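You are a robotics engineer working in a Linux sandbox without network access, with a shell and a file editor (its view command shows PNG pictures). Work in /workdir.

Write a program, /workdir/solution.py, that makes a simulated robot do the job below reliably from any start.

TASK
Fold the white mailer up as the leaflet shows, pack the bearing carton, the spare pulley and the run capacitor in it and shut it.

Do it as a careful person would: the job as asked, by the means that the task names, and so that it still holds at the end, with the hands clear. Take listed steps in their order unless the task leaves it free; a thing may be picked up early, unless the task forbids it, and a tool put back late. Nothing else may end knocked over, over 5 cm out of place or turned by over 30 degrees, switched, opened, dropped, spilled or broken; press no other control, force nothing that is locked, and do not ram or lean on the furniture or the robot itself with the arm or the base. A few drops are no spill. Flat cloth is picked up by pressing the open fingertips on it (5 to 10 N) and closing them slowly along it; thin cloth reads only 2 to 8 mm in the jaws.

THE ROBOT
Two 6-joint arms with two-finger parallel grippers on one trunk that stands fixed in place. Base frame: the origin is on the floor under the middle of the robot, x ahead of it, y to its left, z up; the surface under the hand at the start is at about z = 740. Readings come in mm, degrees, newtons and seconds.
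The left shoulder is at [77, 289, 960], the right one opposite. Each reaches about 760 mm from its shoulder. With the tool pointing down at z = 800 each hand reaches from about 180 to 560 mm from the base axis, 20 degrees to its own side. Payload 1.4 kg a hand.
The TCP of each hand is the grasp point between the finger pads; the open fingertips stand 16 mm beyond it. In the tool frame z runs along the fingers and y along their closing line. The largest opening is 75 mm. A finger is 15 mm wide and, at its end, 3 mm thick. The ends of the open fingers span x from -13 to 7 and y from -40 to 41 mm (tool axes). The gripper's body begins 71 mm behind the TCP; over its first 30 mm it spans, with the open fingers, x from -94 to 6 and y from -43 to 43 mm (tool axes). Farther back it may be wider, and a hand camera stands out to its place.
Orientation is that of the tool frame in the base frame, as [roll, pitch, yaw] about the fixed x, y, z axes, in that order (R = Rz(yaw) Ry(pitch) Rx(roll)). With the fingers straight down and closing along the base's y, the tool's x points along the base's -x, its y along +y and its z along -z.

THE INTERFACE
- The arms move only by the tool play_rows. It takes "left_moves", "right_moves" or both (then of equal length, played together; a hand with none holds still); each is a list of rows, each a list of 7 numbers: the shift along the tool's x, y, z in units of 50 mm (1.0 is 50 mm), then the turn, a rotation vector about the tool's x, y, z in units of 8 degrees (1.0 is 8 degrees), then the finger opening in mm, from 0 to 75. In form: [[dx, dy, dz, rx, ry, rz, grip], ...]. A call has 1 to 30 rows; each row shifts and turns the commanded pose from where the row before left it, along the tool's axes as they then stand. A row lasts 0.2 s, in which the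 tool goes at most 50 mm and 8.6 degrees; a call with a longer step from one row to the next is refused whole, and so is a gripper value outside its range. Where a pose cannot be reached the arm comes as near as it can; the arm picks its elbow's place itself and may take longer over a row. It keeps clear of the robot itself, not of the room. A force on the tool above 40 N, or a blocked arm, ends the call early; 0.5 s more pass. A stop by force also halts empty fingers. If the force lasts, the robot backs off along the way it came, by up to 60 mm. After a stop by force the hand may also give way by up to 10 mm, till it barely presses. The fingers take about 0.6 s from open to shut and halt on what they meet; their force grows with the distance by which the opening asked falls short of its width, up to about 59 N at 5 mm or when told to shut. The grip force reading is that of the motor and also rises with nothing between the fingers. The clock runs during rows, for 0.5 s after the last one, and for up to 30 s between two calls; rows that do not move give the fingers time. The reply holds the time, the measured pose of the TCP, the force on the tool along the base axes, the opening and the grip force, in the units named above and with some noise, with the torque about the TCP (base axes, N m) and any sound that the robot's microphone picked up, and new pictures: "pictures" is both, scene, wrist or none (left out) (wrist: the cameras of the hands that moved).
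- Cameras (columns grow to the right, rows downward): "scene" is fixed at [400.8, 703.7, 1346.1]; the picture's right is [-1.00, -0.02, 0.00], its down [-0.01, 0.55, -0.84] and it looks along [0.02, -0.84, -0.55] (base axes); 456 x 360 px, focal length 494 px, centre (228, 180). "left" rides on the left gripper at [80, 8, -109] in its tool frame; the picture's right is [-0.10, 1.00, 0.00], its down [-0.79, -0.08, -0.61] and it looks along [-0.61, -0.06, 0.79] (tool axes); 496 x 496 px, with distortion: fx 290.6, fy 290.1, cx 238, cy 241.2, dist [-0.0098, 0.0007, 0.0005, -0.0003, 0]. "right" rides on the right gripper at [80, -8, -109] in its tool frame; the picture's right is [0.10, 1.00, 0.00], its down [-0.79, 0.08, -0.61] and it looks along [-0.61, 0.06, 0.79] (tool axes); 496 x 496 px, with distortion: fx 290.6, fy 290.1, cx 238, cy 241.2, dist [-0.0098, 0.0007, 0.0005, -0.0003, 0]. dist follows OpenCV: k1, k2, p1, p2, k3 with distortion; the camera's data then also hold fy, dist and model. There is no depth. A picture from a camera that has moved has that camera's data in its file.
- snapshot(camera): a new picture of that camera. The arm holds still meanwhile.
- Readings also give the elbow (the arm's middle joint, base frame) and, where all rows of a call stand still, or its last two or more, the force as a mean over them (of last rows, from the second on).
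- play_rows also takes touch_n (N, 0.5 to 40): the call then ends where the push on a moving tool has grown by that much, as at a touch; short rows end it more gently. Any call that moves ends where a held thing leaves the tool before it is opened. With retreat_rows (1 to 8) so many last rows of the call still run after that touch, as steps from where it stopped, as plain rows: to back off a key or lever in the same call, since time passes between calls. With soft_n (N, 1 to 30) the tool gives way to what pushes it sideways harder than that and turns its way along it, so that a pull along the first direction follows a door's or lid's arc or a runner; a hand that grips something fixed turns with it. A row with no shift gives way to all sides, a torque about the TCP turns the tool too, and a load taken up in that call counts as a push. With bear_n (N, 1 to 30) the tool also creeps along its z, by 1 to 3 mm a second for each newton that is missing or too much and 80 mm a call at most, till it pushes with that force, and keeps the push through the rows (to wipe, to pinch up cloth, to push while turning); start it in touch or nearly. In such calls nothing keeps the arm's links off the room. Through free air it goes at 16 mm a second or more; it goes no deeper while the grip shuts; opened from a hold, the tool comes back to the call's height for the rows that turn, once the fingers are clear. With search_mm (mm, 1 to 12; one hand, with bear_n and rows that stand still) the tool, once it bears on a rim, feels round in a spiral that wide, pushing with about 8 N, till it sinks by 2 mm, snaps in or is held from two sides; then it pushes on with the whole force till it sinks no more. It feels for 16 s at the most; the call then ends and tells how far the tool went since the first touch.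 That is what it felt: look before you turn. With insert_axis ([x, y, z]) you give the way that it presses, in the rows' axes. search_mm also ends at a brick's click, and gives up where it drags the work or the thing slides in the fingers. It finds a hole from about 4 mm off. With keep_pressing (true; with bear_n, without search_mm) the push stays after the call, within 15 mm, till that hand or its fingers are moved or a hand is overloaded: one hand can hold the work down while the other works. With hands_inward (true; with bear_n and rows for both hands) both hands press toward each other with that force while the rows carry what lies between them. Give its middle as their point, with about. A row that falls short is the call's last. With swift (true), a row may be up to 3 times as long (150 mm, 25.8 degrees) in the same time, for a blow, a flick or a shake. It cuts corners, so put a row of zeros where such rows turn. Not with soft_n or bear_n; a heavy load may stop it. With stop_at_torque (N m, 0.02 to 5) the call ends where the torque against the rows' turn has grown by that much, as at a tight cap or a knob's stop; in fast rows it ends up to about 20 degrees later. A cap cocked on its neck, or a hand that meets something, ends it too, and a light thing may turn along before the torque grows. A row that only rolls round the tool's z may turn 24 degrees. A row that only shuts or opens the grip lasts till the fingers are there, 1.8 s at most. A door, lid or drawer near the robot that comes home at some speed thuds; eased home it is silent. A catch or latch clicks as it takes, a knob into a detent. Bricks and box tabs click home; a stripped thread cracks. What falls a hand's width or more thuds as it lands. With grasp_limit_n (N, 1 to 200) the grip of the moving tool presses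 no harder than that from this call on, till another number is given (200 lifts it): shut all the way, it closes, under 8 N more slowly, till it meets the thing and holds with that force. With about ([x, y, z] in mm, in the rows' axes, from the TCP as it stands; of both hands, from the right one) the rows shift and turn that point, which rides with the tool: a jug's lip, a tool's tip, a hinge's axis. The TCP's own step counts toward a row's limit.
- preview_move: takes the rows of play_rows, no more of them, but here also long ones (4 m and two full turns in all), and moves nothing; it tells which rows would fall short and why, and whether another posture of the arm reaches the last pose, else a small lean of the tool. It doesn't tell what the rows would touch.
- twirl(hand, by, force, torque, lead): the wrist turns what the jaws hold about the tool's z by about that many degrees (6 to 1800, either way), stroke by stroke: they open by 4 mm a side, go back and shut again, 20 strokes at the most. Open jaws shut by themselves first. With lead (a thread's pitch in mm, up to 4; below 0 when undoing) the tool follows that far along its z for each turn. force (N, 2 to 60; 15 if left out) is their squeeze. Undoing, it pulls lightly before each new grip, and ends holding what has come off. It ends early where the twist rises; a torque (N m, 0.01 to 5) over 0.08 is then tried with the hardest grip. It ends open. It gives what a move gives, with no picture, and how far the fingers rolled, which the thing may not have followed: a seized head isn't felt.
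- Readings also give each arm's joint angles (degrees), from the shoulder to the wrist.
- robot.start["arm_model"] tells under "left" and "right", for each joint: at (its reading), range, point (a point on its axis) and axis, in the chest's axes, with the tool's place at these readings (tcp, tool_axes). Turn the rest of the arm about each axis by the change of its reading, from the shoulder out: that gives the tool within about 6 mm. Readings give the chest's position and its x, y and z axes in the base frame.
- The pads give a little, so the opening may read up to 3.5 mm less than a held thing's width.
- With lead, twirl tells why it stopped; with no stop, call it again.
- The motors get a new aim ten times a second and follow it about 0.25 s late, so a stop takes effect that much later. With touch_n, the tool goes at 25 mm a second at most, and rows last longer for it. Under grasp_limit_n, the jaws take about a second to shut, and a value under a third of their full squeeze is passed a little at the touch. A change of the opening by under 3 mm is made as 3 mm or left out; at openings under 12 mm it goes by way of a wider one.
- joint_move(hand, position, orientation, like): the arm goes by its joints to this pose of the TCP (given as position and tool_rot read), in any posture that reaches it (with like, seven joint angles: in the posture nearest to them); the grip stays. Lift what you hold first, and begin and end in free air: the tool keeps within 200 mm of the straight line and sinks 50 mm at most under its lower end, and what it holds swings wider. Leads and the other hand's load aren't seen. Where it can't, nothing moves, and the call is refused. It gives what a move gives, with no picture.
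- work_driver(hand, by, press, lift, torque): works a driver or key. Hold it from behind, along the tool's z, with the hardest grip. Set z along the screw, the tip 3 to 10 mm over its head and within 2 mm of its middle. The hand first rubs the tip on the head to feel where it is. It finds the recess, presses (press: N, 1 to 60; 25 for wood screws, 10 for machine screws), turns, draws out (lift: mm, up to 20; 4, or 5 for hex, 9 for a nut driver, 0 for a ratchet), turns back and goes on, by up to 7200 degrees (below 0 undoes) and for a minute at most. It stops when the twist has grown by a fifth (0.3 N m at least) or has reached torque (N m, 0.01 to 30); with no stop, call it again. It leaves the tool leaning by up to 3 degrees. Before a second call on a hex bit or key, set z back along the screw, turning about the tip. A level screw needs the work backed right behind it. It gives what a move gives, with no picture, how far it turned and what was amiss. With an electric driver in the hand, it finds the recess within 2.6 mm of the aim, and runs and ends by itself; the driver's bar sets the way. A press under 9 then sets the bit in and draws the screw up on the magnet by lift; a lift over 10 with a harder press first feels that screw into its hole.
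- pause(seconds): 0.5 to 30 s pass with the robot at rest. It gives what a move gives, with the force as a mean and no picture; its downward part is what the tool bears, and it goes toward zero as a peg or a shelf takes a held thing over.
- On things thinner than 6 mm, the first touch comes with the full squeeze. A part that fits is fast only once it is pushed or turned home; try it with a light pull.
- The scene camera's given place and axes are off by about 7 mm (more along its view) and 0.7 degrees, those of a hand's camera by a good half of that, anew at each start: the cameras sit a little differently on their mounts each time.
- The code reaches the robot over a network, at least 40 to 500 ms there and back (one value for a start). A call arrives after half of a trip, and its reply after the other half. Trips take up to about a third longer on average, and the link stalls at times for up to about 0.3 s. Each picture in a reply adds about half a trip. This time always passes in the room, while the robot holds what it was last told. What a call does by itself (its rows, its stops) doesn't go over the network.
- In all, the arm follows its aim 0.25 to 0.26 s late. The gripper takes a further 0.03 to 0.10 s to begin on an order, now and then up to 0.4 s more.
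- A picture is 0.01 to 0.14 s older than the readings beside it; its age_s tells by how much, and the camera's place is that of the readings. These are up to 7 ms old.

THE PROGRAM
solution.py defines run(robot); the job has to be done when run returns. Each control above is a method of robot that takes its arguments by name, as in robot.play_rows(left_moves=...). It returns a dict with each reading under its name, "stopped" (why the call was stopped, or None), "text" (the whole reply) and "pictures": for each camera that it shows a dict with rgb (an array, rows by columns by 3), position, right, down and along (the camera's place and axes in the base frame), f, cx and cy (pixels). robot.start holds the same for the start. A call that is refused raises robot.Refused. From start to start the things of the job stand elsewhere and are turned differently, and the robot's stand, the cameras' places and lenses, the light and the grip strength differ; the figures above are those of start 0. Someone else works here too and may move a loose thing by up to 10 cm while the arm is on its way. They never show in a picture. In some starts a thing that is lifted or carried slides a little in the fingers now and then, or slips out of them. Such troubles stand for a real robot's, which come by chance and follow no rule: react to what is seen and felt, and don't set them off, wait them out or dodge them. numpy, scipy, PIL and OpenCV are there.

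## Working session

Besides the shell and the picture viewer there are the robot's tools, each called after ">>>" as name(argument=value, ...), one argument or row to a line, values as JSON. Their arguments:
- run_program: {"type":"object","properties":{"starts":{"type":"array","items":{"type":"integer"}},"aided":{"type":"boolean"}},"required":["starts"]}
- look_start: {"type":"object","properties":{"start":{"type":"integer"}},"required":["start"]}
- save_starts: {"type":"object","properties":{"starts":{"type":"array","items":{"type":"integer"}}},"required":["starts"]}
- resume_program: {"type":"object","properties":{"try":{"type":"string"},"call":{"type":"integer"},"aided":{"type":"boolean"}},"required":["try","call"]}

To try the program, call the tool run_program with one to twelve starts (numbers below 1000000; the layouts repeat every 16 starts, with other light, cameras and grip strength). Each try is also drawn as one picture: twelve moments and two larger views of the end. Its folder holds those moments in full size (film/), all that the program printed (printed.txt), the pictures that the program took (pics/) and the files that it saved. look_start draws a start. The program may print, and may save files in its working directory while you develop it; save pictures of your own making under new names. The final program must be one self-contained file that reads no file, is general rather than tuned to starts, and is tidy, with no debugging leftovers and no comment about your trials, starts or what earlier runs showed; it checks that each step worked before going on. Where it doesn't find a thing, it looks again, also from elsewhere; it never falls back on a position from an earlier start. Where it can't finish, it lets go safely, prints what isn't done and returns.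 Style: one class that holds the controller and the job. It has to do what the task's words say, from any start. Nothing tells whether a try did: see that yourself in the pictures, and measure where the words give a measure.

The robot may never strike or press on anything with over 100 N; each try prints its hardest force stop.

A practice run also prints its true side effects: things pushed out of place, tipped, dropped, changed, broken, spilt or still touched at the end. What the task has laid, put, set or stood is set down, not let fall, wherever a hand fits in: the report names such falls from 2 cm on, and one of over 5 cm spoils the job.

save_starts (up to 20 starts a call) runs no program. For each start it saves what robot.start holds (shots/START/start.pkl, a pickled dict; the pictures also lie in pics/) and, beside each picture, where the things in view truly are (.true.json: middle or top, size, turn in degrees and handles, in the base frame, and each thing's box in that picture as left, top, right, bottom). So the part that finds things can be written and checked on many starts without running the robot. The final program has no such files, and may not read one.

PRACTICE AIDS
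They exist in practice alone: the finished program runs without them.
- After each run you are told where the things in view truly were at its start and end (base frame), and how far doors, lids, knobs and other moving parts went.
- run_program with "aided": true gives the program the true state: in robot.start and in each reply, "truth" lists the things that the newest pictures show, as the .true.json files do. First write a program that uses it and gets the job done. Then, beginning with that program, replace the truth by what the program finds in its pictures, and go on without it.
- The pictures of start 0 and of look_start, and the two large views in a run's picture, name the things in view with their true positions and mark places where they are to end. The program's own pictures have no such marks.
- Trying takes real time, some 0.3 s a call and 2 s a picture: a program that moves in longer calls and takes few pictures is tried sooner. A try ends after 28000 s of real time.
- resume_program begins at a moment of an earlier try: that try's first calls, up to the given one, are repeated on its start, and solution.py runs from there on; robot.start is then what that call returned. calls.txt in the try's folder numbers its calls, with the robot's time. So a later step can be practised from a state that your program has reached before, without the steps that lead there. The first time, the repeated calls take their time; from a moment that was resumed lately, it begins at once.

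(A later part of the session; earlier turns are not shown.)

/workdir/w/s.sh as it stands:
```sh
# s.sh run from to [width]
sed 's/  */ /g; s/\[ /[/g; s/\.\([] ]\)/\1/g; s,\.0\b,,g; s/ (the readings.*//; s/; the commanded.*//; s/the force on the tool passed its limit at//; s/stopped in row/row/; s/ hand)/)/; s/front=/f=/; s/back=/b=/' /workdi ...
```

```bash
cd /workdir; sh w/s.sh 076_start208 440 1200 200 | head -120
```

```text
# 444 l 3 [392 -151 -95] f=89 b=89 
# 453 l 2 [392 -151 -95] f=89 b=89 !! y:4 g[39]
 plan r carrying q7 gap2 (0, -1) [19 -0]
# 461 r 3 [392 -151 -95] f=89 b=89 
# 472 r 2 [391 -152 -94] f=89 b=89 g[47]
 plan l carrying q7 gap0 (0, -1) [18 1]
# 476 l 2 [391 -152 -94] f=89 b=90 
# 485 l 2 [391 -151 -94] f=89 b=89 !! x:4 g[50]
 plan l carrying q10 gap7 (45, -1) [41 5]
# 491 l 3 [391 -151 -94] f=89 b=89 
# 505 l 4 [391 -151 -94] f=89 b=89 g[47]
 INSIDE 509 {'bea': [-32, -17], 'spa': [19, 27], 'run': [36, -28]} true {'bea': [-35, -13, 10], 'spa': [19, 28, 10], 'run': [38, -21, 11]}
 plan l holding_lid q9 gap23 -1 [24 50 -0]
# 513 l 2 [391 -151 -94] f=89 b=89 
# 519 r 2 [391 -152 -94] f=89 b=89 g[2]
 plan r sweeping q10 gap5 -1 [178 43 -25]
# 533 l 5 [410 -150 -94] f=90 b=91 lid=3 tuck=-4 rw=94 
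 plan r holding_lid q7 gap23 -1 [19 39 0]
# 537 r 2 [410 -150 -94] f=90 b=91 lid=3 tuck=-4 rw=94 
# 543 l 2 [410 -150 -94] f=90 b=91 rw=94 g[2]
 plan l sweeping q11 gap7 -1 [192 90 -2]
# 551 r 2 [412 -150 -94] f=90 b=90 lid=3 lw=91 rw=94 !! x:5 
 plan l holding_lid q7 gap12 -1 [20 50 -1]
# 555 l 2 [412 -150 -94] f=90 b=90 lid=3 lw=91 rw=94 
# 570 l 5 [415 -152 -93] f=90 b=90 lid=3 tuck=34 lw=91 rw=94 g[2]
 plan r tucking q7 gap26 -1 [-6 -42]
# 574 r 2 [415 -152 -93] f=90 b=90 lid=3 tuck=34 lw=91 rw=94 
# 590 r 4 [440 -150 -94] f=90 b=91 lid=21 tuck=43 lw=91 rw=94 
 plan r tucking q7 gap19 1 [-3 -13]
# 594 r 2 [440 -150 -94] f=90 b=91 lid=21 tuck=43 lw=91 rw=94 
# 609 r 4 [465 -148 -94] f=90 b=91 lid=20 tuck=44 lw=91 rw=94 
 plan r tucking q7 gap16 1 [1 -19]
# 613 r 2 [465 -148 -94] f=90 b=91 lid=20 tuck=44 lw=91 rw=94 
# 628 r 4 [495 -145 -93] f=90 b=91 lid=22 tuck=44 lw=91 rw=94 
 plan r tucking q7 gap21 -1 [-3 -39]
# 631 r 2 [495 -145 -93] f=90 b=91 lid=22 tuck=44 lw=91 rw=94 !! y:4 
# 646 r 4 [516 -144 -93] f=90 b=91 lid=30 tuck=44 lw=91 rw=94 
 plan r tucking q7 gap12 1 [2 -24]
# 650 r 2 [516 -144 -93] f=90 b=91 lid=30 tuck=44 lw=91 rw=94 
# 665 r 4 [548 -143 -93] f=90 b=91 lid=30 tuck=44 lw=91 rw=94 
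 plan r tucking q3 gap15 -1 [-4 -45]
# 668 r 2 [548 -142 -93] f=90 b=91 lid=30 tuck=44 lw=91 rw=94 !! x:5 y:5 
# 686 r 5 [566 -143 -94] f=90 b=91 lid=36 tuck=44 lw=91 rw=94 !! x:5 
 plan r tucking q6 gap7 1 [11 -34]
# 690 r 2 [566 -143 -94] f=90 b=91 lid=36 tuck=44 lw=91 rw=94 !! x:5 
# 705 r 4 [597 -142 -91] f=90 b=91 lid=36 tuck=44 lw=91 rw=94 !! x:4 
 plan r holding_lid q11 gap27 1 [25 20 0]
# 709 r 2 [597 -142 -91] f=90 b=91 lid=36 tuck=44 lw=91 rw=94 
# 720 r 3 [605 -146 -92] f=90 b=92 lid=36 tuck=42 lw=91 rw=94 g[2]
 plan r holding_lid q13 gap27 1 [25 20 0]
# 724 r 2 [605 -146 -92] f=90 b=90 lid=36 tuck=42 lw=91 rw=94 
# 732 r 2 [614 -151 -93] f=90 b=92 lid=36 tuck=42 lw=91 rw=94 g[2]
 plan r holding_lid q14 gap27 1 [25 20 0]
# 741 r 2 [620 -156 -93] f=90 b=92 lid=36 tuck=41 lw=91 rw=94 g[2]
 plan r holding_lid q16 gap27 1 [25 20 0]
# 751 r 2 [627 -162 -94] f=90 b=92 lid=36 tuck=41 lw=91 rw=94 g[2]
 plan l holding_lid q16 gap27 -1 [25 20 0]
# 757 l 2 [627 -162 -94] f=90 b=92 lid=36 tuck=41 lw=91 rw=94 
# 767 l 3 [641 -157 -94] f=90 b=91 lid=36 tuck=37 lw=91 rw=94 g[2]
 plan l holding_lid q13 gap27 -1 [25 20 0]
# 776 l 2 [657 -148 -93] f=90 b=93 lid=36 tuck=36 lw=91 rw=94 g[2]
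 plan l holding_lid q10 gap27 -1 [25 20 0]
# 785 l 2 [670 -140 -92] f=90 b=93 lid=36 tuck=35 lw=90 rw=94 g[2]
 plan r holding_lid q23 gap27 1 [25 20 0]
# 790 r 2 [669 -140 -92] f=90 b=91 lid=36 tuck=35 lw=90 rw=94 
# 799 r 2 [676 -144 -93] f=90 b=91 lid=36 tuck=35 lw=90 rw=94 g[2]
STUCK could not shut the lid: it does not stay
END 801 2534s, in calls 1893s
```

```bash
cd /workdir; cat w/cp.py; grep -n "" runs/076_start211/calls.txt | sed -n 440,484p | cut -c1-160; cat p/dev.py
```

```text
# cp.py RUN from to : pictures of snapshots between two call numbers -> w/v.png
import sys,glob,numpy as np,cv2
run,a,b=sys.argv[1],int(sys.argv[2]),int(sys.argv[3]); sel=sys.argv[4] if len(sys.argv)>4 else ''
snaps=[int(l.split()[0]) for l in open(f'/workdir/runs/{run}/calls.txt') if 'snapshot' in l]
fs=sorted(glob.glob(f'/workdir/runs/{run}/pics/*.png'),key=lambda f:int(f.split('/')[-1].split('_')[0])); fs=fs[len(fs)-len(snaps):]
ims=[]
for n,f in zip(snaps,fs):
    if a<=n<=b and sel in f.split('/')[-1]:
        im=cv2.imread(f); im=np.ascontiguousarray(im if 'scene' in f else im[::-1,::-1]); im=cv2.resize(im,(400,400)); cv2.putText(im,f"{n}{f.split('_')[-1][0]}",(5,20),0,0.7,(0,255,255),2); ims.append(im)
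k=min(len(ims),4 if len(ims)>6 else 3)
while len(ims)%k: ims.append(ims[0]*0)
cv2.imwrite('/workdir/w/v.png',np.vstack([np.hstack(ims[i:i+k]) for i in range(0,len(ims),k)]))
440:440 1122.7 s snapshot
441:441 1133.3 s play_rows
442:442 1133.5 s snapshot
443:443 1133.8 s snapshot
444:444 1141.8 s play_rows
445:445 1142.9 s play_rows
446:446 1143.1 s snapshot
447:447 1149.8 s play_rows
448:448 1152.2 s play_rows
449:449 1154.5 s play_rows
450:450 1155.7 s play_rows
451:451 1159.2 s play_rows
452:452 1163.6 s play_rows
453:453 1163.8 s snapshot
454:454 1164.0 s snapshot
455:455 1173.2 s play_rows
456:456 1173.4 s snapshot
457:457 1173.7 s snapshot
458:458 1181.0 s play_rows
459:459 1181.1 s snapshot
460:460 1188.9 s play_rows
461:461 1190.0 s play_rows
462:462 1192.5 s play_rows
463:463 1196.0 s play_rows
464:464 1197.1 s play_rows
465:465 1201.2 s play_rows
466:466 1207.9 s play_rows
467:467 1208.1 s snapshot
468:468 1208.4 s snapshot
469:469 1217.2 s play_rows
470:470 1217.3 s snapshot
471:471 1217.6 s snapshot
472:472 1222.1 s play_rows
473:473 1228.7 s play_rows
474:474 1228.9 s snapshot
475:475 1229.2 s snapshot
476:476 1236.1 s play_rows
477:477 1236.3 s snapshot
478:478 1242.5 s play_rows
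479:479 1244.8 s play_rows
480:480 1246.0 s play_rows
481:481 1246.9 s joint_move
482:482 1250.4 s play_rows
483:483 1254.5 s play_rows
484:484 1260.2 s play_rows


import sys, pickle, json, traceback, time
np.set_printoptions(precision=1, suppress=True, linewidth=200)
def things(t):
    if isinstance(t, dict): t = t.get('things', t)
    return {x['name'].replace('white mailer ', ''): x for x in t or []}
TNAME = {'front': 'front wall', 'back': 'back wall', 'lid': 'lid', 'tuck': 'tuck flap'}
for _s in HANDS:
    TNAME.update({f'{_s} front ear': f'{_s} front ear', f'{_s} back ear': f'{_s} back ear', f'{_s} outer': f'{_s} outer wall', f'{_s} top': f'{_s} wall top', f'{_s} inner': f'{_s} inner wall', f'{_s} wing': f'{_s} lid wing'})
def short(n): return ''.join(w[0] for w in n.split()) if ' ' in n else n
def true_shape(T,shape,ref):
    shape={**FLAT,**shape}
    for n,t in TNAME.items():
        if t in T: shape[n]=T[t]['now']
    zs=[T[t]['pivot'][2] for t in ('front wall','left outer wall','right outer wall') if t in T]
    if zs: shape['tipped']=float(min(zs)>756)
    R = turn(UP * ref[2]); cal = lambda p: R @ np.array(p, float) + (*ref[:2], 0); A, B = [], []
    for n, t in TNAME.items():
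        if t in T:
            Rs, ts = frame({**shape, 'x': 0, 'y': 0, 'yaw': 0, 'tilt': 0}, n); P = PANELS[n]
            mid = np.r_[P.hinge[:2] + np.abs(cross(P.out, UP))[:2] * (P.outline.min(0) + P.outline.max(0)) / 2, 0]
            if 'wing' not in n and 'ear' not in n: A.append((Rs @ mid + ts)[:2]); B.append(cal(T[t]['pivot'])[:2])
    if len(A)>2:
        A, B = np.array(A) @ (1, 1j), np.array(B) @ (1, 1j); r = np.sum((B - B.mean()) * np.conj(A - A.mean())); r /= abs(r); c = B.mean() - r * A.mean()
        shape.update(x=c.real, y=c.imag, yaw=np.degrees(np.angle(r)))
    return shape
class Dev(MailerJob):
    SKIP = ('seat_tabs', 'tucking', 'cramped', 'play', 'settle', 'cpu', 'robot', 'reply', 'out', 'T', 'pics', 't0')
    def __init__(self, robot):
        self.n = 0; self.out = open('out.txt', 'w', buffering=1); self.ref = None; self.T = {}; self.pics = []; self.t0 = time.time(); self.marks = 0
        if len(robot.start.get('pictures') or ()) < 3: self.robot, self.reply = robot, robot.start
        else: super().__init__(robot)
    def resume(self, run, n): self.load(f'/workdir/runs/{run}/st{n}.pkl'); self.n = n
    def resume_ob(self, run, n):
        d = pickle.load(open(f'/workdir/runs/{run}/ob{n}.pkl', 'rb')); self.load(d['before']); self.shape = {**FLAT, **d['after']}; self.doubt = dict.fromkeys(FLAT, 1.0); self.n = n
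    def tell(self, label, cams=('left', 'right', 'scene')):
        self.T = {}
        for cam in cams: self.call('snapshot', camera=cam)
        t = true_shape(self.T, self.shape, self.ref); z = {short(k): round(self.T[TNAME[k]]['pivot'][2] - 741.5) for k in ('left outer', 'right outer', 'front', 'back') if TNAME[k] in self.T}
        self.say('  T', self.n, label, np.array([t[k] for k in PLACE]).round().astype(int), ' '.join(f'{short(k)}={t[k]:.0f}' for k in CREASES if TNAME[k] in self.T and abs(t[k]) > 2.5 and k.split()[0] not in self.latched), z)
    def say(self, *a): print(*a, file=self.out)
    def state(self): return {k: (v if k not in ('key', 'seen_from') else {h: x and tuple(x) for h, x in v.items()}) if k != 'room' else v and tuple(v) for k, v in self.__dict__.items() if k not in self.SKIP}
    def keep(self): pickle.dump(self.state(), open(f'st{self.n}.pkl', 'wb'))
    def load(self, f):
        self.__dict__.update(pickle.load(open(f, 'rb')) if isinstance(f, str) else f); self.room = self.room and Room(*self.room)
        self.shape = {**FLAT, **self.shape}; self.doubt = {**FLAT, **self.doubt}; self.cramped = []; self.body_margin = 0; self.packed = set(self.packed)
        self.__dict__.setdefault('stiff_walls', set()); self.__dict__.setdefault('part_weight', dict.fromkeys(PARTS, 0.0)); self.__dict__.setdefault('attempts', dict.fromkeys(PARTS, 0))
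        for k in ('key', 'seen_from'): setattr(self, k, {h: x and Key(*x) for h, x in getattr(self, k).items()})
    def call(self, control, **a):
        t = time.time(); self.cpu = getattr(self, 'cpu', 0)
        if t - self.t0 > 7000: raise TimeoutError
        try: super().call(control, **a); self.cpu += time.time() - t
        except Stuck as e: self.say('REFUSED', self.n, e); raise
        finally: self.n += 1
        if control == 'snapshot': self.T.update(things(self.reply.get('truth'))); return
        txt = [l for l in self.reply['text'].split('\n') if not l.startswith(('left_', 'right_', 'time', 'chest', 'left joints', 'right joints', 'stops so far'))]
        if txt: self.say('TXT', self.n, ' '.join(txt)[:170])
    def choose(self, move, avoid=NOTHING):
        name = move.make.__qualname__.split('.')[1]; v = super().choose(move, avoid)
        if name != 'go_look':
            keys = move.make(*v); o = self.arm(OTHER[move.hand])
            self.say('  plan', move.hand[0], name, f'q{min(self.aim(move.hand, k)[1] for k in keys):.0f} gap{min(self.clearance(move.hand, k, o, move.touch) for k in keys):.0f}', v[0], np.array(v[1:]).round())
        return v
    def search(self):
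        if not all(p in self.blocks or p in self.packed for p in PARTS):
            self.T = {}; self.pics = []; before = pickle.loads(pickle.dumps(self.state())); miss = [p[:3] for p in PARTS if p not in self.blocks and p not in self.packed]
            try: super().search()
            finally: self.say('  SEARCH', self.n, miss, len(self.pics), self.parts()); pickle.dump(dict(pics=self.pics, T=self.T, before=before), open(f'se{self.n}.pkl', 'wb'))
    def look_inside(self):
        self.T = {}; n = len(self.pics); r = super().look_inside(); F, c = frame(true_shape(self.T, self.shape, self.ref), 'floor')
        pickle.dump(dict(pics=self.pics[n:], T=self.T, before=self.state()), open(f'in{self.n}.pkl', 'wb'))
        self.say('  INSIDE', self.n, {p[:3]: np.round(x).astype(int).tolist() for p, x in r.items()}, 'true', {p[:3]: np.round((turn(UP * self.ref[2]) @ self.T[p]['centre'] + (*self.ref[:2], 0) - c) @ F).astype(int).tolist() for p in PARTS if p in self.T})
        return r
    def shift_inside(self, *a): r = super().shift_inside(*a); self.say('  SHIFT', self.n, a, r); return r
    def squeeze(self, hand, force):
        g = super().squeeze(hand, force); self.gaps = getattr(self, 'gaps', []) + [round(g)]; return g
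    def off(self, hand):
        k, h = self.key[hand], self.here(hand); F = frame(self.shape, 'floor')[0]; c = frame(self.shape, 'floor')[1] - UP * CARD / 2
        tips = [(h.p + h.R @ (TIP + s * EY * self.gap(hand) / 2) - c) @ F for s in (1, -1)]
        self.say('   at', self.n, *tips, 'turn', turn_of(h.R @ k.R.T) @ F, 'F', np.array(self.reply[hand + '_ft_force']) @ F, 'gap', self.gap(hand))
    ABORT = {}; VERBOSE = ()
    def move(self, hand, keys, **o):
        r = super().move(hand, keys, **o); f = sys._getframe(1)
        if f.f_code.co_name in self.VERBOSE: self.tell(f'{f.f_code.co_name}:{f.f_lineno}', (OTHER[hand], hand)); self.off(hand)
        elif f.f_code.co_name == 'roll_side' and self.T and f.f_locals.get('i', -1) in (0, 1, 3) and not isinstance(self, globals().get('Off', int)):
            self.tell(f"roll{f.f_locals.get('i', '')}", (OTHER[hand], hand))
            if self.ABORT.get(len(self.latched)) == f.f_locals.get('i', -1):
                del self.ABORT[len(self.latched)]; self.let_go(hand, [backed(self.key[hand], 70, 20)], step=15); raise Stuck('forced')
        return r
    def slide(self, place): self.say('  SLIDE', self.n, np.round(place)); return super().slide(place)
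    def drag(self, part, goal, *a): self.say('  DRAG', self.n, part, self.blocks[part][0][:2].round(), goal[:2].round()); return super().drag(part, goal, *a)
    def view(self, camera, spread, picture=None):
        v = super().view(camera, spread, picture); self.pics.append(dict(n=self.n, camera=camera, lens=v.lens, q=v.q, t=v.t, R=v.R, spread=spread, tint=self.tint[camera], arms={h: (*self.here(h)[:2], self.gap(h), self.read_joints(h)) for h in HANDS})); return v
    def repeat(self, what, done, step, tries):
        def marked():
            self.keep(); self.say(f'== {self.n} {what} ({time.time()-self.t0:.0f}s)'); step()
        super().repeat(what, done, marked, tries)
    def trouble(self, what, trouble): self.say('TROUBLE', self.n, what, trouble, '' if isinstance(trouble, Stuck) else traceback.format_exc()[-700:])
    def survey(self):
        try: super().survey()
        finally:
            if self.ref is None: pickle.dump(dict(pics=self.pics, T=self.T), open('survey.pkl', 'wb'))
        self.say('SURVEY', self.n, np.array([*self.place().values()]), 'ref', self.ref, 'room', round(turn_of(self.room.R)[2]), np.array(self.room[2:]), self.parts(), f'{time.time()-self.t0:.0f}s'); self.keep()
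    def parts(self):
        out = []
        for n in PARTS:
            if n in self.T and n not in self.packed:
                c = turn(UP * self.ref[2]) @ self.T[n]['centre'] + (*self.ref[:2], 0); m = 180 if n[0] == 'r' else 90
                if n not in self.blocks: out.append(n[:3] + '?'); continue
                e = np.linalg.norm((self.blocks[n][0] - c)[:2]); a = 0 if n[0] == 's' else (turn_of(self.blocks[n][1])[2] - self.T[n]['yaw'] - self.ref[2] + m / 2) % m - m / 2
                if e > 8 or abs(a) > 10: out.append(f'{n[:3]}:{e:.0f}/{a:.0f}')
        return ' '.join(out)
    def observe(self, hand, *needed):
        if self.ref is None:
            pickle.dump(dict(pics=self.pics, T=self.T), open('survey.pkl', 'wb'))
            t = true_shape(self.T, FLAT, (0, 0, 0)); d = self.shape['yaw'] - t['yaw']
            self.ref = np.r_[np.array([self.shape['x'], self.shape['y']]) - turn(UP * d)[:2, :2] @ (t['x'], t['y']), d] if self.T else np.zeros(3)
        self.T = {}; self.pics = []; before = self.state(); before = pickle.loads(pickle.dumps(before)); n0 = self.n
        try: return super().observe(hand, *needed)
        finally:
            t = true_shape(self.T, self.shape, self.ref); s = self.shape
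            pickle.dump(dict(pics=self.pics, T=self.T, before=before, after=dict(s), needed=needed), open(f'ob{self.n}.pkl', 'wb'))
            bad = ' '.join(f'{short(k)}:{wrap(s[k]-t[k]):.0f}' for k in FLAT if abs(wrap(s[k] - t[k])) > (0.5 if k == 'tipped' else 1.5 if k == 'yaw' else 3.5 if k in PLACE else 4.5) and not (k.split()[0] in self.latched and 'wing' not in k))
            self.say('#', self.n, hand[0], len(self.pics), np.array([t[k] for k in PLACE]).round().astype(int), ' '.join(f'{short(k)}={t[k]:.0f}' for k in CREASES if abs(t[k]) > 2.5 and not (k.split()[0] in self.latched and 'wing' not in k)) + ' TIPPED' * int(t['tipped']), '!! ' * bool(bad) + bad, self.parts(), 'g' + str(self.gaps) if getattr(self, 'gaps', 0) else ''); self.gaps = []
def run(robot):
    c = Dev(robot)
    try: exp(c)
    except Stuck as e: c.say('STUCK', e)
    except Exception: c.say(traceback.format_exc()[-700:])
    c.keep(); c.say('END', c.n, f'{time.time()-c.t0:.0f}s, in calls {c.cpu:.0f}s')
```

```bash
cd /workdir; python3 w/cp.py 076_start211 420 490; ls runs/076_start211/film runs/076_start208/film
```

```text
runs/076_start208/film:
00_0s.png
01_53s.png
02_144s.png
03_237s.png
04_373s.png
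05_695s.png
06_791s.png
07_985s.png
08_1129s.png
09_1279s.png
10_1764s.png
11_1924s.png

runs/076_start211/film:
00_0s.png
01_926s.png
02_1486s.png
03_1690s.png
04_1792s.png
05_1845s.png
06_1928s.png
07_1977s.png
08_2017s.png
09_2064s.png
10_2089s.png
11_2351s.png
```

View /workdir/w/v.png

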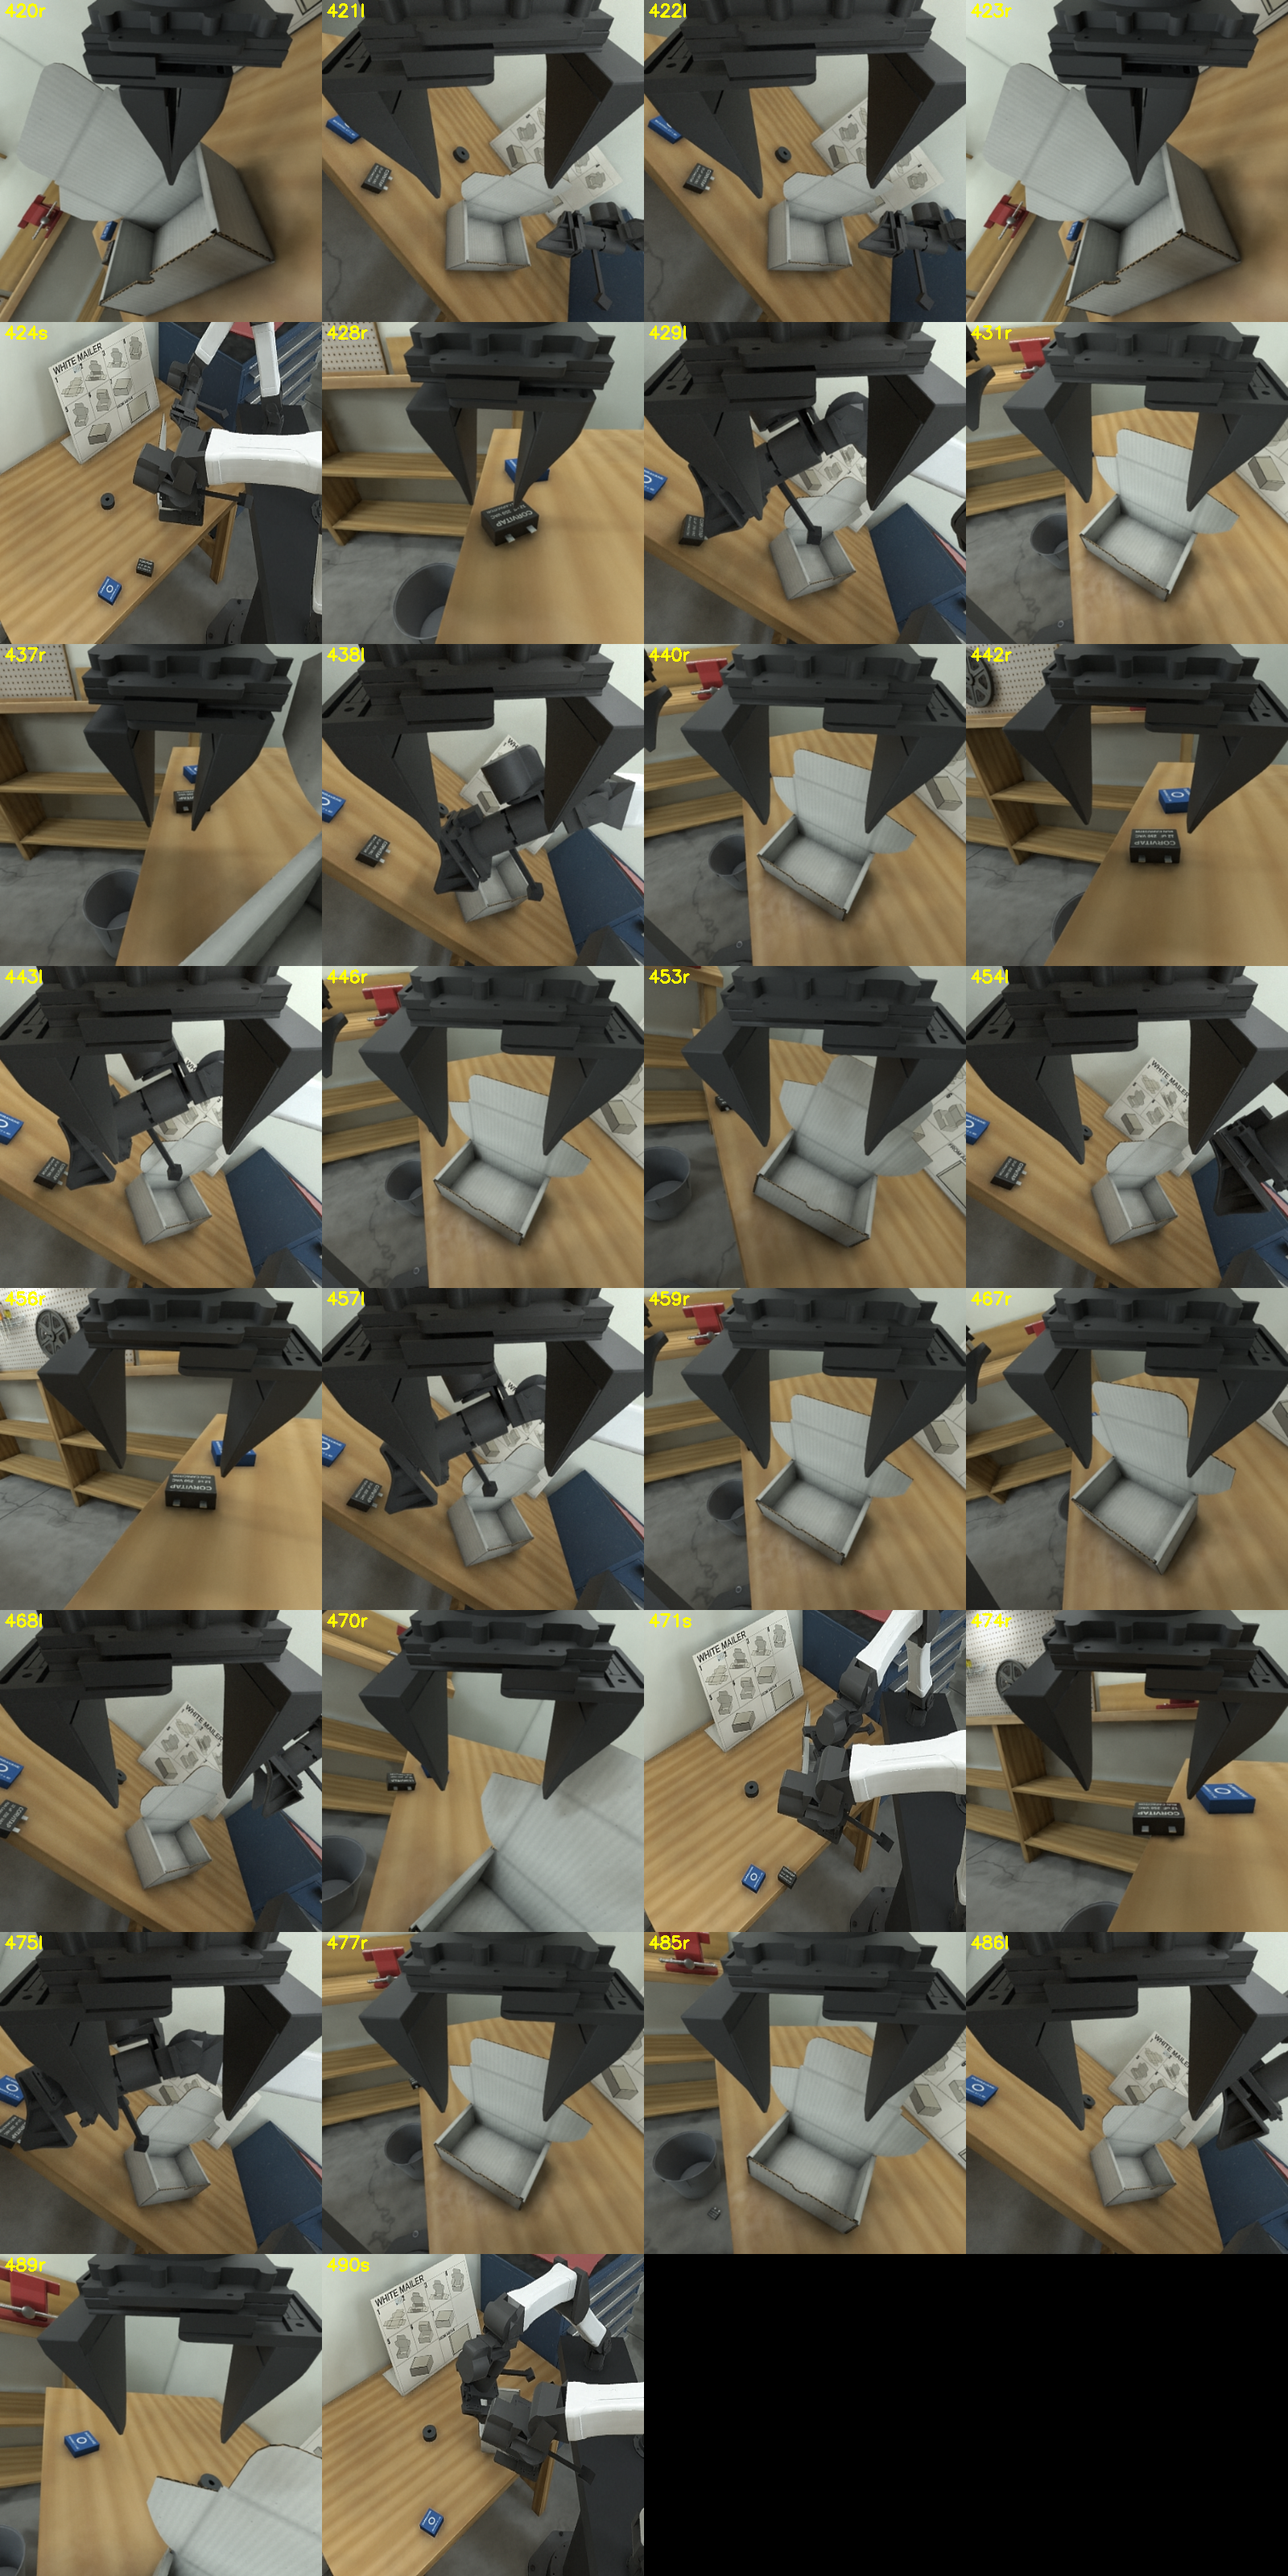

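```bash
cd /workdir; sh w/s.sh 076_start211 0 345 200 | grep -v "plan . pinch" | grep -i "survey\|drag\|slide\|search\|run" | head -40; cat p/look.py
```

```text
# 36 l 2 [401 -202 -119] bea? run? 
 SEARCH 39 ['bea', 'run'] 2 
SURVEY 39 [401.8 -201.8 -119.2] ref [1.6 -3.7 -0.1] room -135 [-652.5 322.5 -187.5 307.5 -242.5] 92s
# 42 r 2 [401 -202 -119] run:3/-20 
# 49 r 2 [399 -202 -119] f=6 run:6/-80 g[68]
# 57 r 2 [399 -202 -119] f=18 run:5/-14 g[68]
# 65 r 2 [400 -203 -119] f=28 run:4/-23 g[67]
# 68 r 2 [400 -203 -119] f=28 run:4/-23 
# 73 r 2 [406 -208 -119] f=36 run:4/-23 
# 76 r 2 [406 -208 -119] f=36 run:6/-80 
# 83 r 2 [406 -208 -119] f=63 run:7/-83 
 DRAG 83 spare pulley [700 -115] [636 -115]
# 88 r 3 [406 -208 -119] f=63 run:5/-11 
# 96 r 2 [406 -208 -119] f=63 run:5/-11 g[47]
 SLIDE 96 [364 -165 -136]
# 100 l 2 [406 -208 -119] f=63 run:5/-11 
# 107 l 2 [372 -169 -133] f=61 run:5/-11 g[2]
 SLIDE 265 [380 -165 -92]

    # ------------------------------------------------------------ looking

    def view(self, camera, spread, picture=None):
        """A new picture (or the given one) from a camera whose pose is known to within a spread."""
        if picture is None:
            self.call('snapshot', camera=camera)
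            picture = self.reply['pictures'][camera]
        q, pose = None, self.scene
        if camera in HANDS:
            tool = camera_axes(picture) @ self.mount[camera][1].T
            q = joints(camera, picture['position'] - tool @ self.mount[camera][0], tool)[0]
            pose = camera_pose(camera, q, self.error[camera], self.mount[camera])
        balls = [arm_balls(hand, *self.here(hand)[:2], self.gap(hand)) for hand in HANDS]
        balls += [body_balls(hand, self.read_joints(hand)) for hand in HANDS]
        return make_view(camera, picture, q, *pose, spread, np.vstack(balls), self.tint[camera])

    def go_look(self, hand, target, pitch, side, roll=0, distance=330, heading=None, avoid=NOTHING):
        """Point the hand's camera at a target, about as given: leaning ahead and to the left, and rolled."""
        if heading is None:
            heading = np.degrees(np.arctan2(*(target - SHOULDER[hand])[1::-1]))

        def make(flip, pitch, side, roll, distance):
            aimed = turn(UP * heading) @ turn(-EY * pitch) @ turn(EX * side) @ axes(-UP, EY)
            key = key_at(target - aimed[:, 2] * distance, aimed @ turn(UP * roll) @ turn(EY * 20), OPEN, at=CAMERA)
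            return [key, backed(key, -25, -10)]

        ranges = [(pitch - 30, pitch, pitch + 40), (side - 25, side, side + 25), (roll - 60, roll, roll + 60),
                  (distance - 50, distance, distance + 120)]
        self.travel(hand, make(*self.choose(Move(hand, make, ranges, flips=(1,)), avoid))[0])

    def middle(self):
        return self.on('floor', (0, 25, 0))

    def watch(self, hand, avoid=NOTHING):
        """Take the hand out of the way, to its own side, and keep its camera on the mailer."""
        moved = self.watching[hand] is None or np.linalg.norm(self.watching[hand] - self.middle()) > 50
        if moved or self.clearance(hand, self.key[hand], avoid) < 12:
            try:
                self.go_look(hand, self.middle() + UP * 30, 15, SIDE[hand] * 45, 0, 500, 0, avoid)
            except Stuck:
                self.go_look(hand, SHOULDER[hand] + (330, -SIDE[hand] * 30, -220), 0, 0, 0, 440, 0)
            self.watching[hand] = self.middle()

    def expect(self, change, spread):
        """Note what a move should have done to the mailer, and how far that may be off."""
        self.shape.update(change)
        self.doubt.update({name: max(spread * (0.35 if name == 'yaw' else 1), self.doubt[name]) for name in change})
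        self.seen_from = dict.fromkeys(HANDS)

    def observe(self, hand, *needed):
        """Look at the mailer, if need be from several sides, until its place and the named creases are known."""
        other = 'scene' if self.squeezing[OTHER[hand]] else OTHER[hand]
        views = [self.view(hand, (0.6, 0.15)), self.view(other, (2.5, 0.4))]
        fixed = [f'{side} {part}' for side in self.latched for part in SIDE_PARTS]
        least = {**{name: 1 if name in fixed or abs(self.shape[name]) < 3 else 2.4 for name in CREASES}, 'x': 7, 'y': 7, 'yaw': 2.5}
        spread = {name: max(self.doubt[name], least.get(name, 0.01)) for name in FLAT}
        for attempt, (pitch, side) in enumerate([(30, 0), (20, 35 * SIDE[hand]), (20, -30 * SIDE[hand]), (0, 0)]):
            fit = recognise(views, self.shape, spread, fixed)
            known = all(fit.doubt[name] < {'yaw': 0.8}.get(name, 3.2) and name not in fit.lost for name in (*PLACE, *needed))
            surprising = any(abs(fit.shape[name] - self.shape[name]) > 2.5 * spread[name] + 4 for name in (*PLACE, *CREASES))
            known &= attempt > 1 or not (surprising or fit.found < 0.55 or fit.shape['tipped'] != self.shape['tipped'])
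            if fit.found > (0.42 if surprising else 0.35) and (known or attempt == 3):
                self.shape, self.doubt = {**fit.shape, 'tilt': 0.0}, fit.doubt
                self.seen_from[hand] = self.key[hand]
                self.follow_parts(fit.views)
                return fit.views
            if attempt < 3:
                self.go_look(hand, self.middle() + UP * 30, pitch, side, 0, 330 if fit.found > 0.55 else 420)
                views = [self.view(hand, (0.6, 0.15)), *views[:3]]
        raise Stuck('the mailer is not recognised')

    def approach(self, move, *needed):
        """Go to the first waypoint of a move and make sure of the mailer from there; returns the move's values."""
        hand = move.hand
        for _ in range(3):
            values = self.choose(move)
            first, second = move.make(*values)[:2]
            self.travel(hand, first)
            seen = self.seen_from[hand]
            if seen is None or np.linalg.norm(seen.p - first.p) > 60 or any(self.doubt[name] > 3.2 for name in needed):
                self.observe(hand, *needed)
            keys = move.make(*values)
            if np.linalg.norm(keys[1].p - second.p) < 12 and np.linalg.norm(turn_of(keys[1].R.T @ second.R)) < 10:
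                if np.linalg.norm(keys[0].p - self.key[hand].p) > 3:
                    self.travel(hand, keys[0])
                return values
        raise Stuck('the mailer does not keep still')

    def note_part(self, part, centre, yaw, weight):
        """Note where a part lies, unless another is known to lie there or a much better view has shown it about there.

        Of turns that look alike, keep to the known one.
        """
        if part in self.blocks:
            if weight < 0.7 * self.part_weight[part] and np.linalg.norm(centre - self.blocks[part][0]) < 18:
                return
            alike = np.diff(PARTS[part].turns)[0]
            yaw -= alike * np.round((yaw - turn_of(self.blocks[part][1])[2]) / alike)
        if all(np.linalg.norm(self.blocks[other][0] - centre) > 28 for other in PARTS if other in self.blocks and other != part):
            self.blocks[part], self.part_weight[part] = (centre, turn(UP * yaw), PARTS[part].half), weight

    def follow_parts(self, views):
        """Bring the places of the parts up to date; one that is not seen where it lay is forgotten, and looked for."""
        masks = [part_mask(view, self.shape) for view in views]
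        for part in PARTS:
            if part in self.blocks and part not in self.packed:
                quality, weight, centre, yaw = fit_part(views, masks, self.shape, part, self.blocks[part][0])
                rivals = (fit_part(views, masks, self.shape, other, centre)[0] for other in PARTS if other != part)
                if weight > 0.45 and (quality < 0.7 or quality < max(rivals)):
                    del self.blocks[part]
                elif weight > 0.3 and quality > 0.78:
                    self.note_part(part, centre, yaw, weight)
        missing = [part for part in PARTS if part not in self.blocks and part not in self.packed]
        if missing:
            for part, pose in find_parts(views, self.shape, self.room, missing).items():
                self.note_part(part, *pose)

    def search(self):
        """Look over the table and into the mailer for the parts whose places are not known."""
        room = self.room
        looks = [(room.origin + room.R @ (x, room.front + y, 0), 27) for x, y in ((-270, 230), (-430, 300), (150, 150))]
        for target, pitch in (looks[0], (self.on('floor', ZERO), 0), *looks[1:]):
            if all(part in self.blocks or part in self.packed for part in PARTS):
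                return
            if pitch == 0 and len(self.latched) > 1:
                self.packed |= set(self.look_inside()) - set(self.blocks)
            else:
                self.follow_parts(self.look_over(target, pitch + self.random.uniform(-7, 7), self.random.uniform(-15, 15)))

    def look_inside(self):
        return parts_inside(self.look_over(self.on('floor', ZERO), 0, self.random.uniform(-8, 8))[0], self.shape)

    def look_over(self, target, pitch, side):
        """Pictures of a place on the table, from the nearer hand and from the fixed camera."""
        hand = min(HANDS, key=lambda hand: np.linalg.norm(target - SHOULDER[hand]))
        self.watch(OTHER[hand])
        self.go_look(hand, target, pitch, side, 0, 330 + 2.5 * pitch)
        return [self.view(hand, (1, 0.2)), self.view('scene', (2.5, 0.4))]

    def find_blank(self):
        """Find the flat mailer anywhere in reach."""
        views = [self.view(camera, (8, 3), picture) for camera, picture in self.robot.start['pictures'].items()]
        anywhere = {**FLAT, 'x': 370, 'y': -100, 'yaw': -90}, {**dict.fromkeys(FLAT, 0.01), 'x': 130, 'y': 150, 'yaw': 100}
        for hand, y in (('right', -200), ('left', 150), ('right', 0), (None, 0)):
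            fits = sorted((locate([view], *anywhere) for view in views), key=lambda fit: -fit.score)
            if fits[0].found > 0.65 and fits[0].score > 35:
                self.shape = fits[0].shape
                self.note_room([fit for fit in fits if fit.found > 0.55 and fit.score > 15])
                return
            if hand:
                self.go_look(hand, np.array([400, y, TABLE]), 20, 0, 0, 420)
                views = [self.view(hand, (8, 3)), self.view('scene', (8, 3))]
        raise Stuck('the mailer is nowhere to be seen')

    def sight(self, camera, fits):
        """Add a picture of the flat mailer to the fits, if it shows enough of it."""
        view = self.view(camera, (7, 0.7) if camera == 'scene' else (8, 3))
        for spread in (16, 50):
            fit = locate([view], self.shape, {**dict.fromkeys(FLAT, 0.01), 'x': spread, 'y': spread, 'yaw': spread / 4})
            if fit.found > 0.6 and fit.score > 15:
                self.tint[camera] += np.median(view.warmth[(card_mask(fit.views[0], fit.shape) > 0) & (view.card > 0.5)]) / 2
                view.strengths.clear()
                fits.append(fit)
                self.shape = fit.shape if spread > 16 else self.shape
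                return

    def survey(self):
        """Look at the flat mailer from many postures: that tells the arms' errors, and shows the table and the parts."""
        self.find_blank()
        for _ in range(3):
            fits = []
            self.watch('left')
            for hand in ('right', 'left'):
                for pitch, side, roll in SURVEY:
                    try:
                        self.go_look(hand, self.middle(), pitch, side, roll, 280)
                    except Stuck:
                        continue
                    self.sight(hand, fits)
                if fits:
                    self.note_room(fits)
                self.watch(hand)
            for camera in (*HANDS, 'scene'):
                self.sight(camera, fits)
            errors, scene, shape, misses = calibrate([sighting(fit) for fit in fits], self.mount, self.scene, self.shape)
            cameras = [fit.views[0].camera for fit in fits]
            if min(map(cameras.count, HANDS)) > 4 and np.sort(misses)[-2] < 5:
                break
        else:
            raise Stuck('the arms cannot be calibrated')
        self.error, self.scene, self.shape = errors, scene, shape
        self.key = {hand: self.here(hand) for hand in HANDS}
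        self.note_room(fits)
        self.observe('left')
        self.search()

    def note_room(self, fits):
        """Find the free part of the table; what lies behind it and to its right counts as walls."""
        views, (floor, centre) = [copy(fit.views[0]) for fit in fits], frame(self.shape, 'floor')
        for view, fit in zip(views, fits):
            t, R = sighting(fit)[2:4]
            view.t, view.R = floor @ t + centre, floor @ R
        room = self.room = find_room(views, self.shape)
        for name, low, high in (('leaflet', (room.board - 10, room.back + 10, 0), (room.right, room.back + 200, 300)),
                                ('beside', (room.right + 5, room.front + 130, -300), (room.right + 600, room.back + 200, 280))):
            self.blocks[name] = room.origin + room.R @ np.add(low, high) / 2, room.R, np.subtract(high, low) / 2
```

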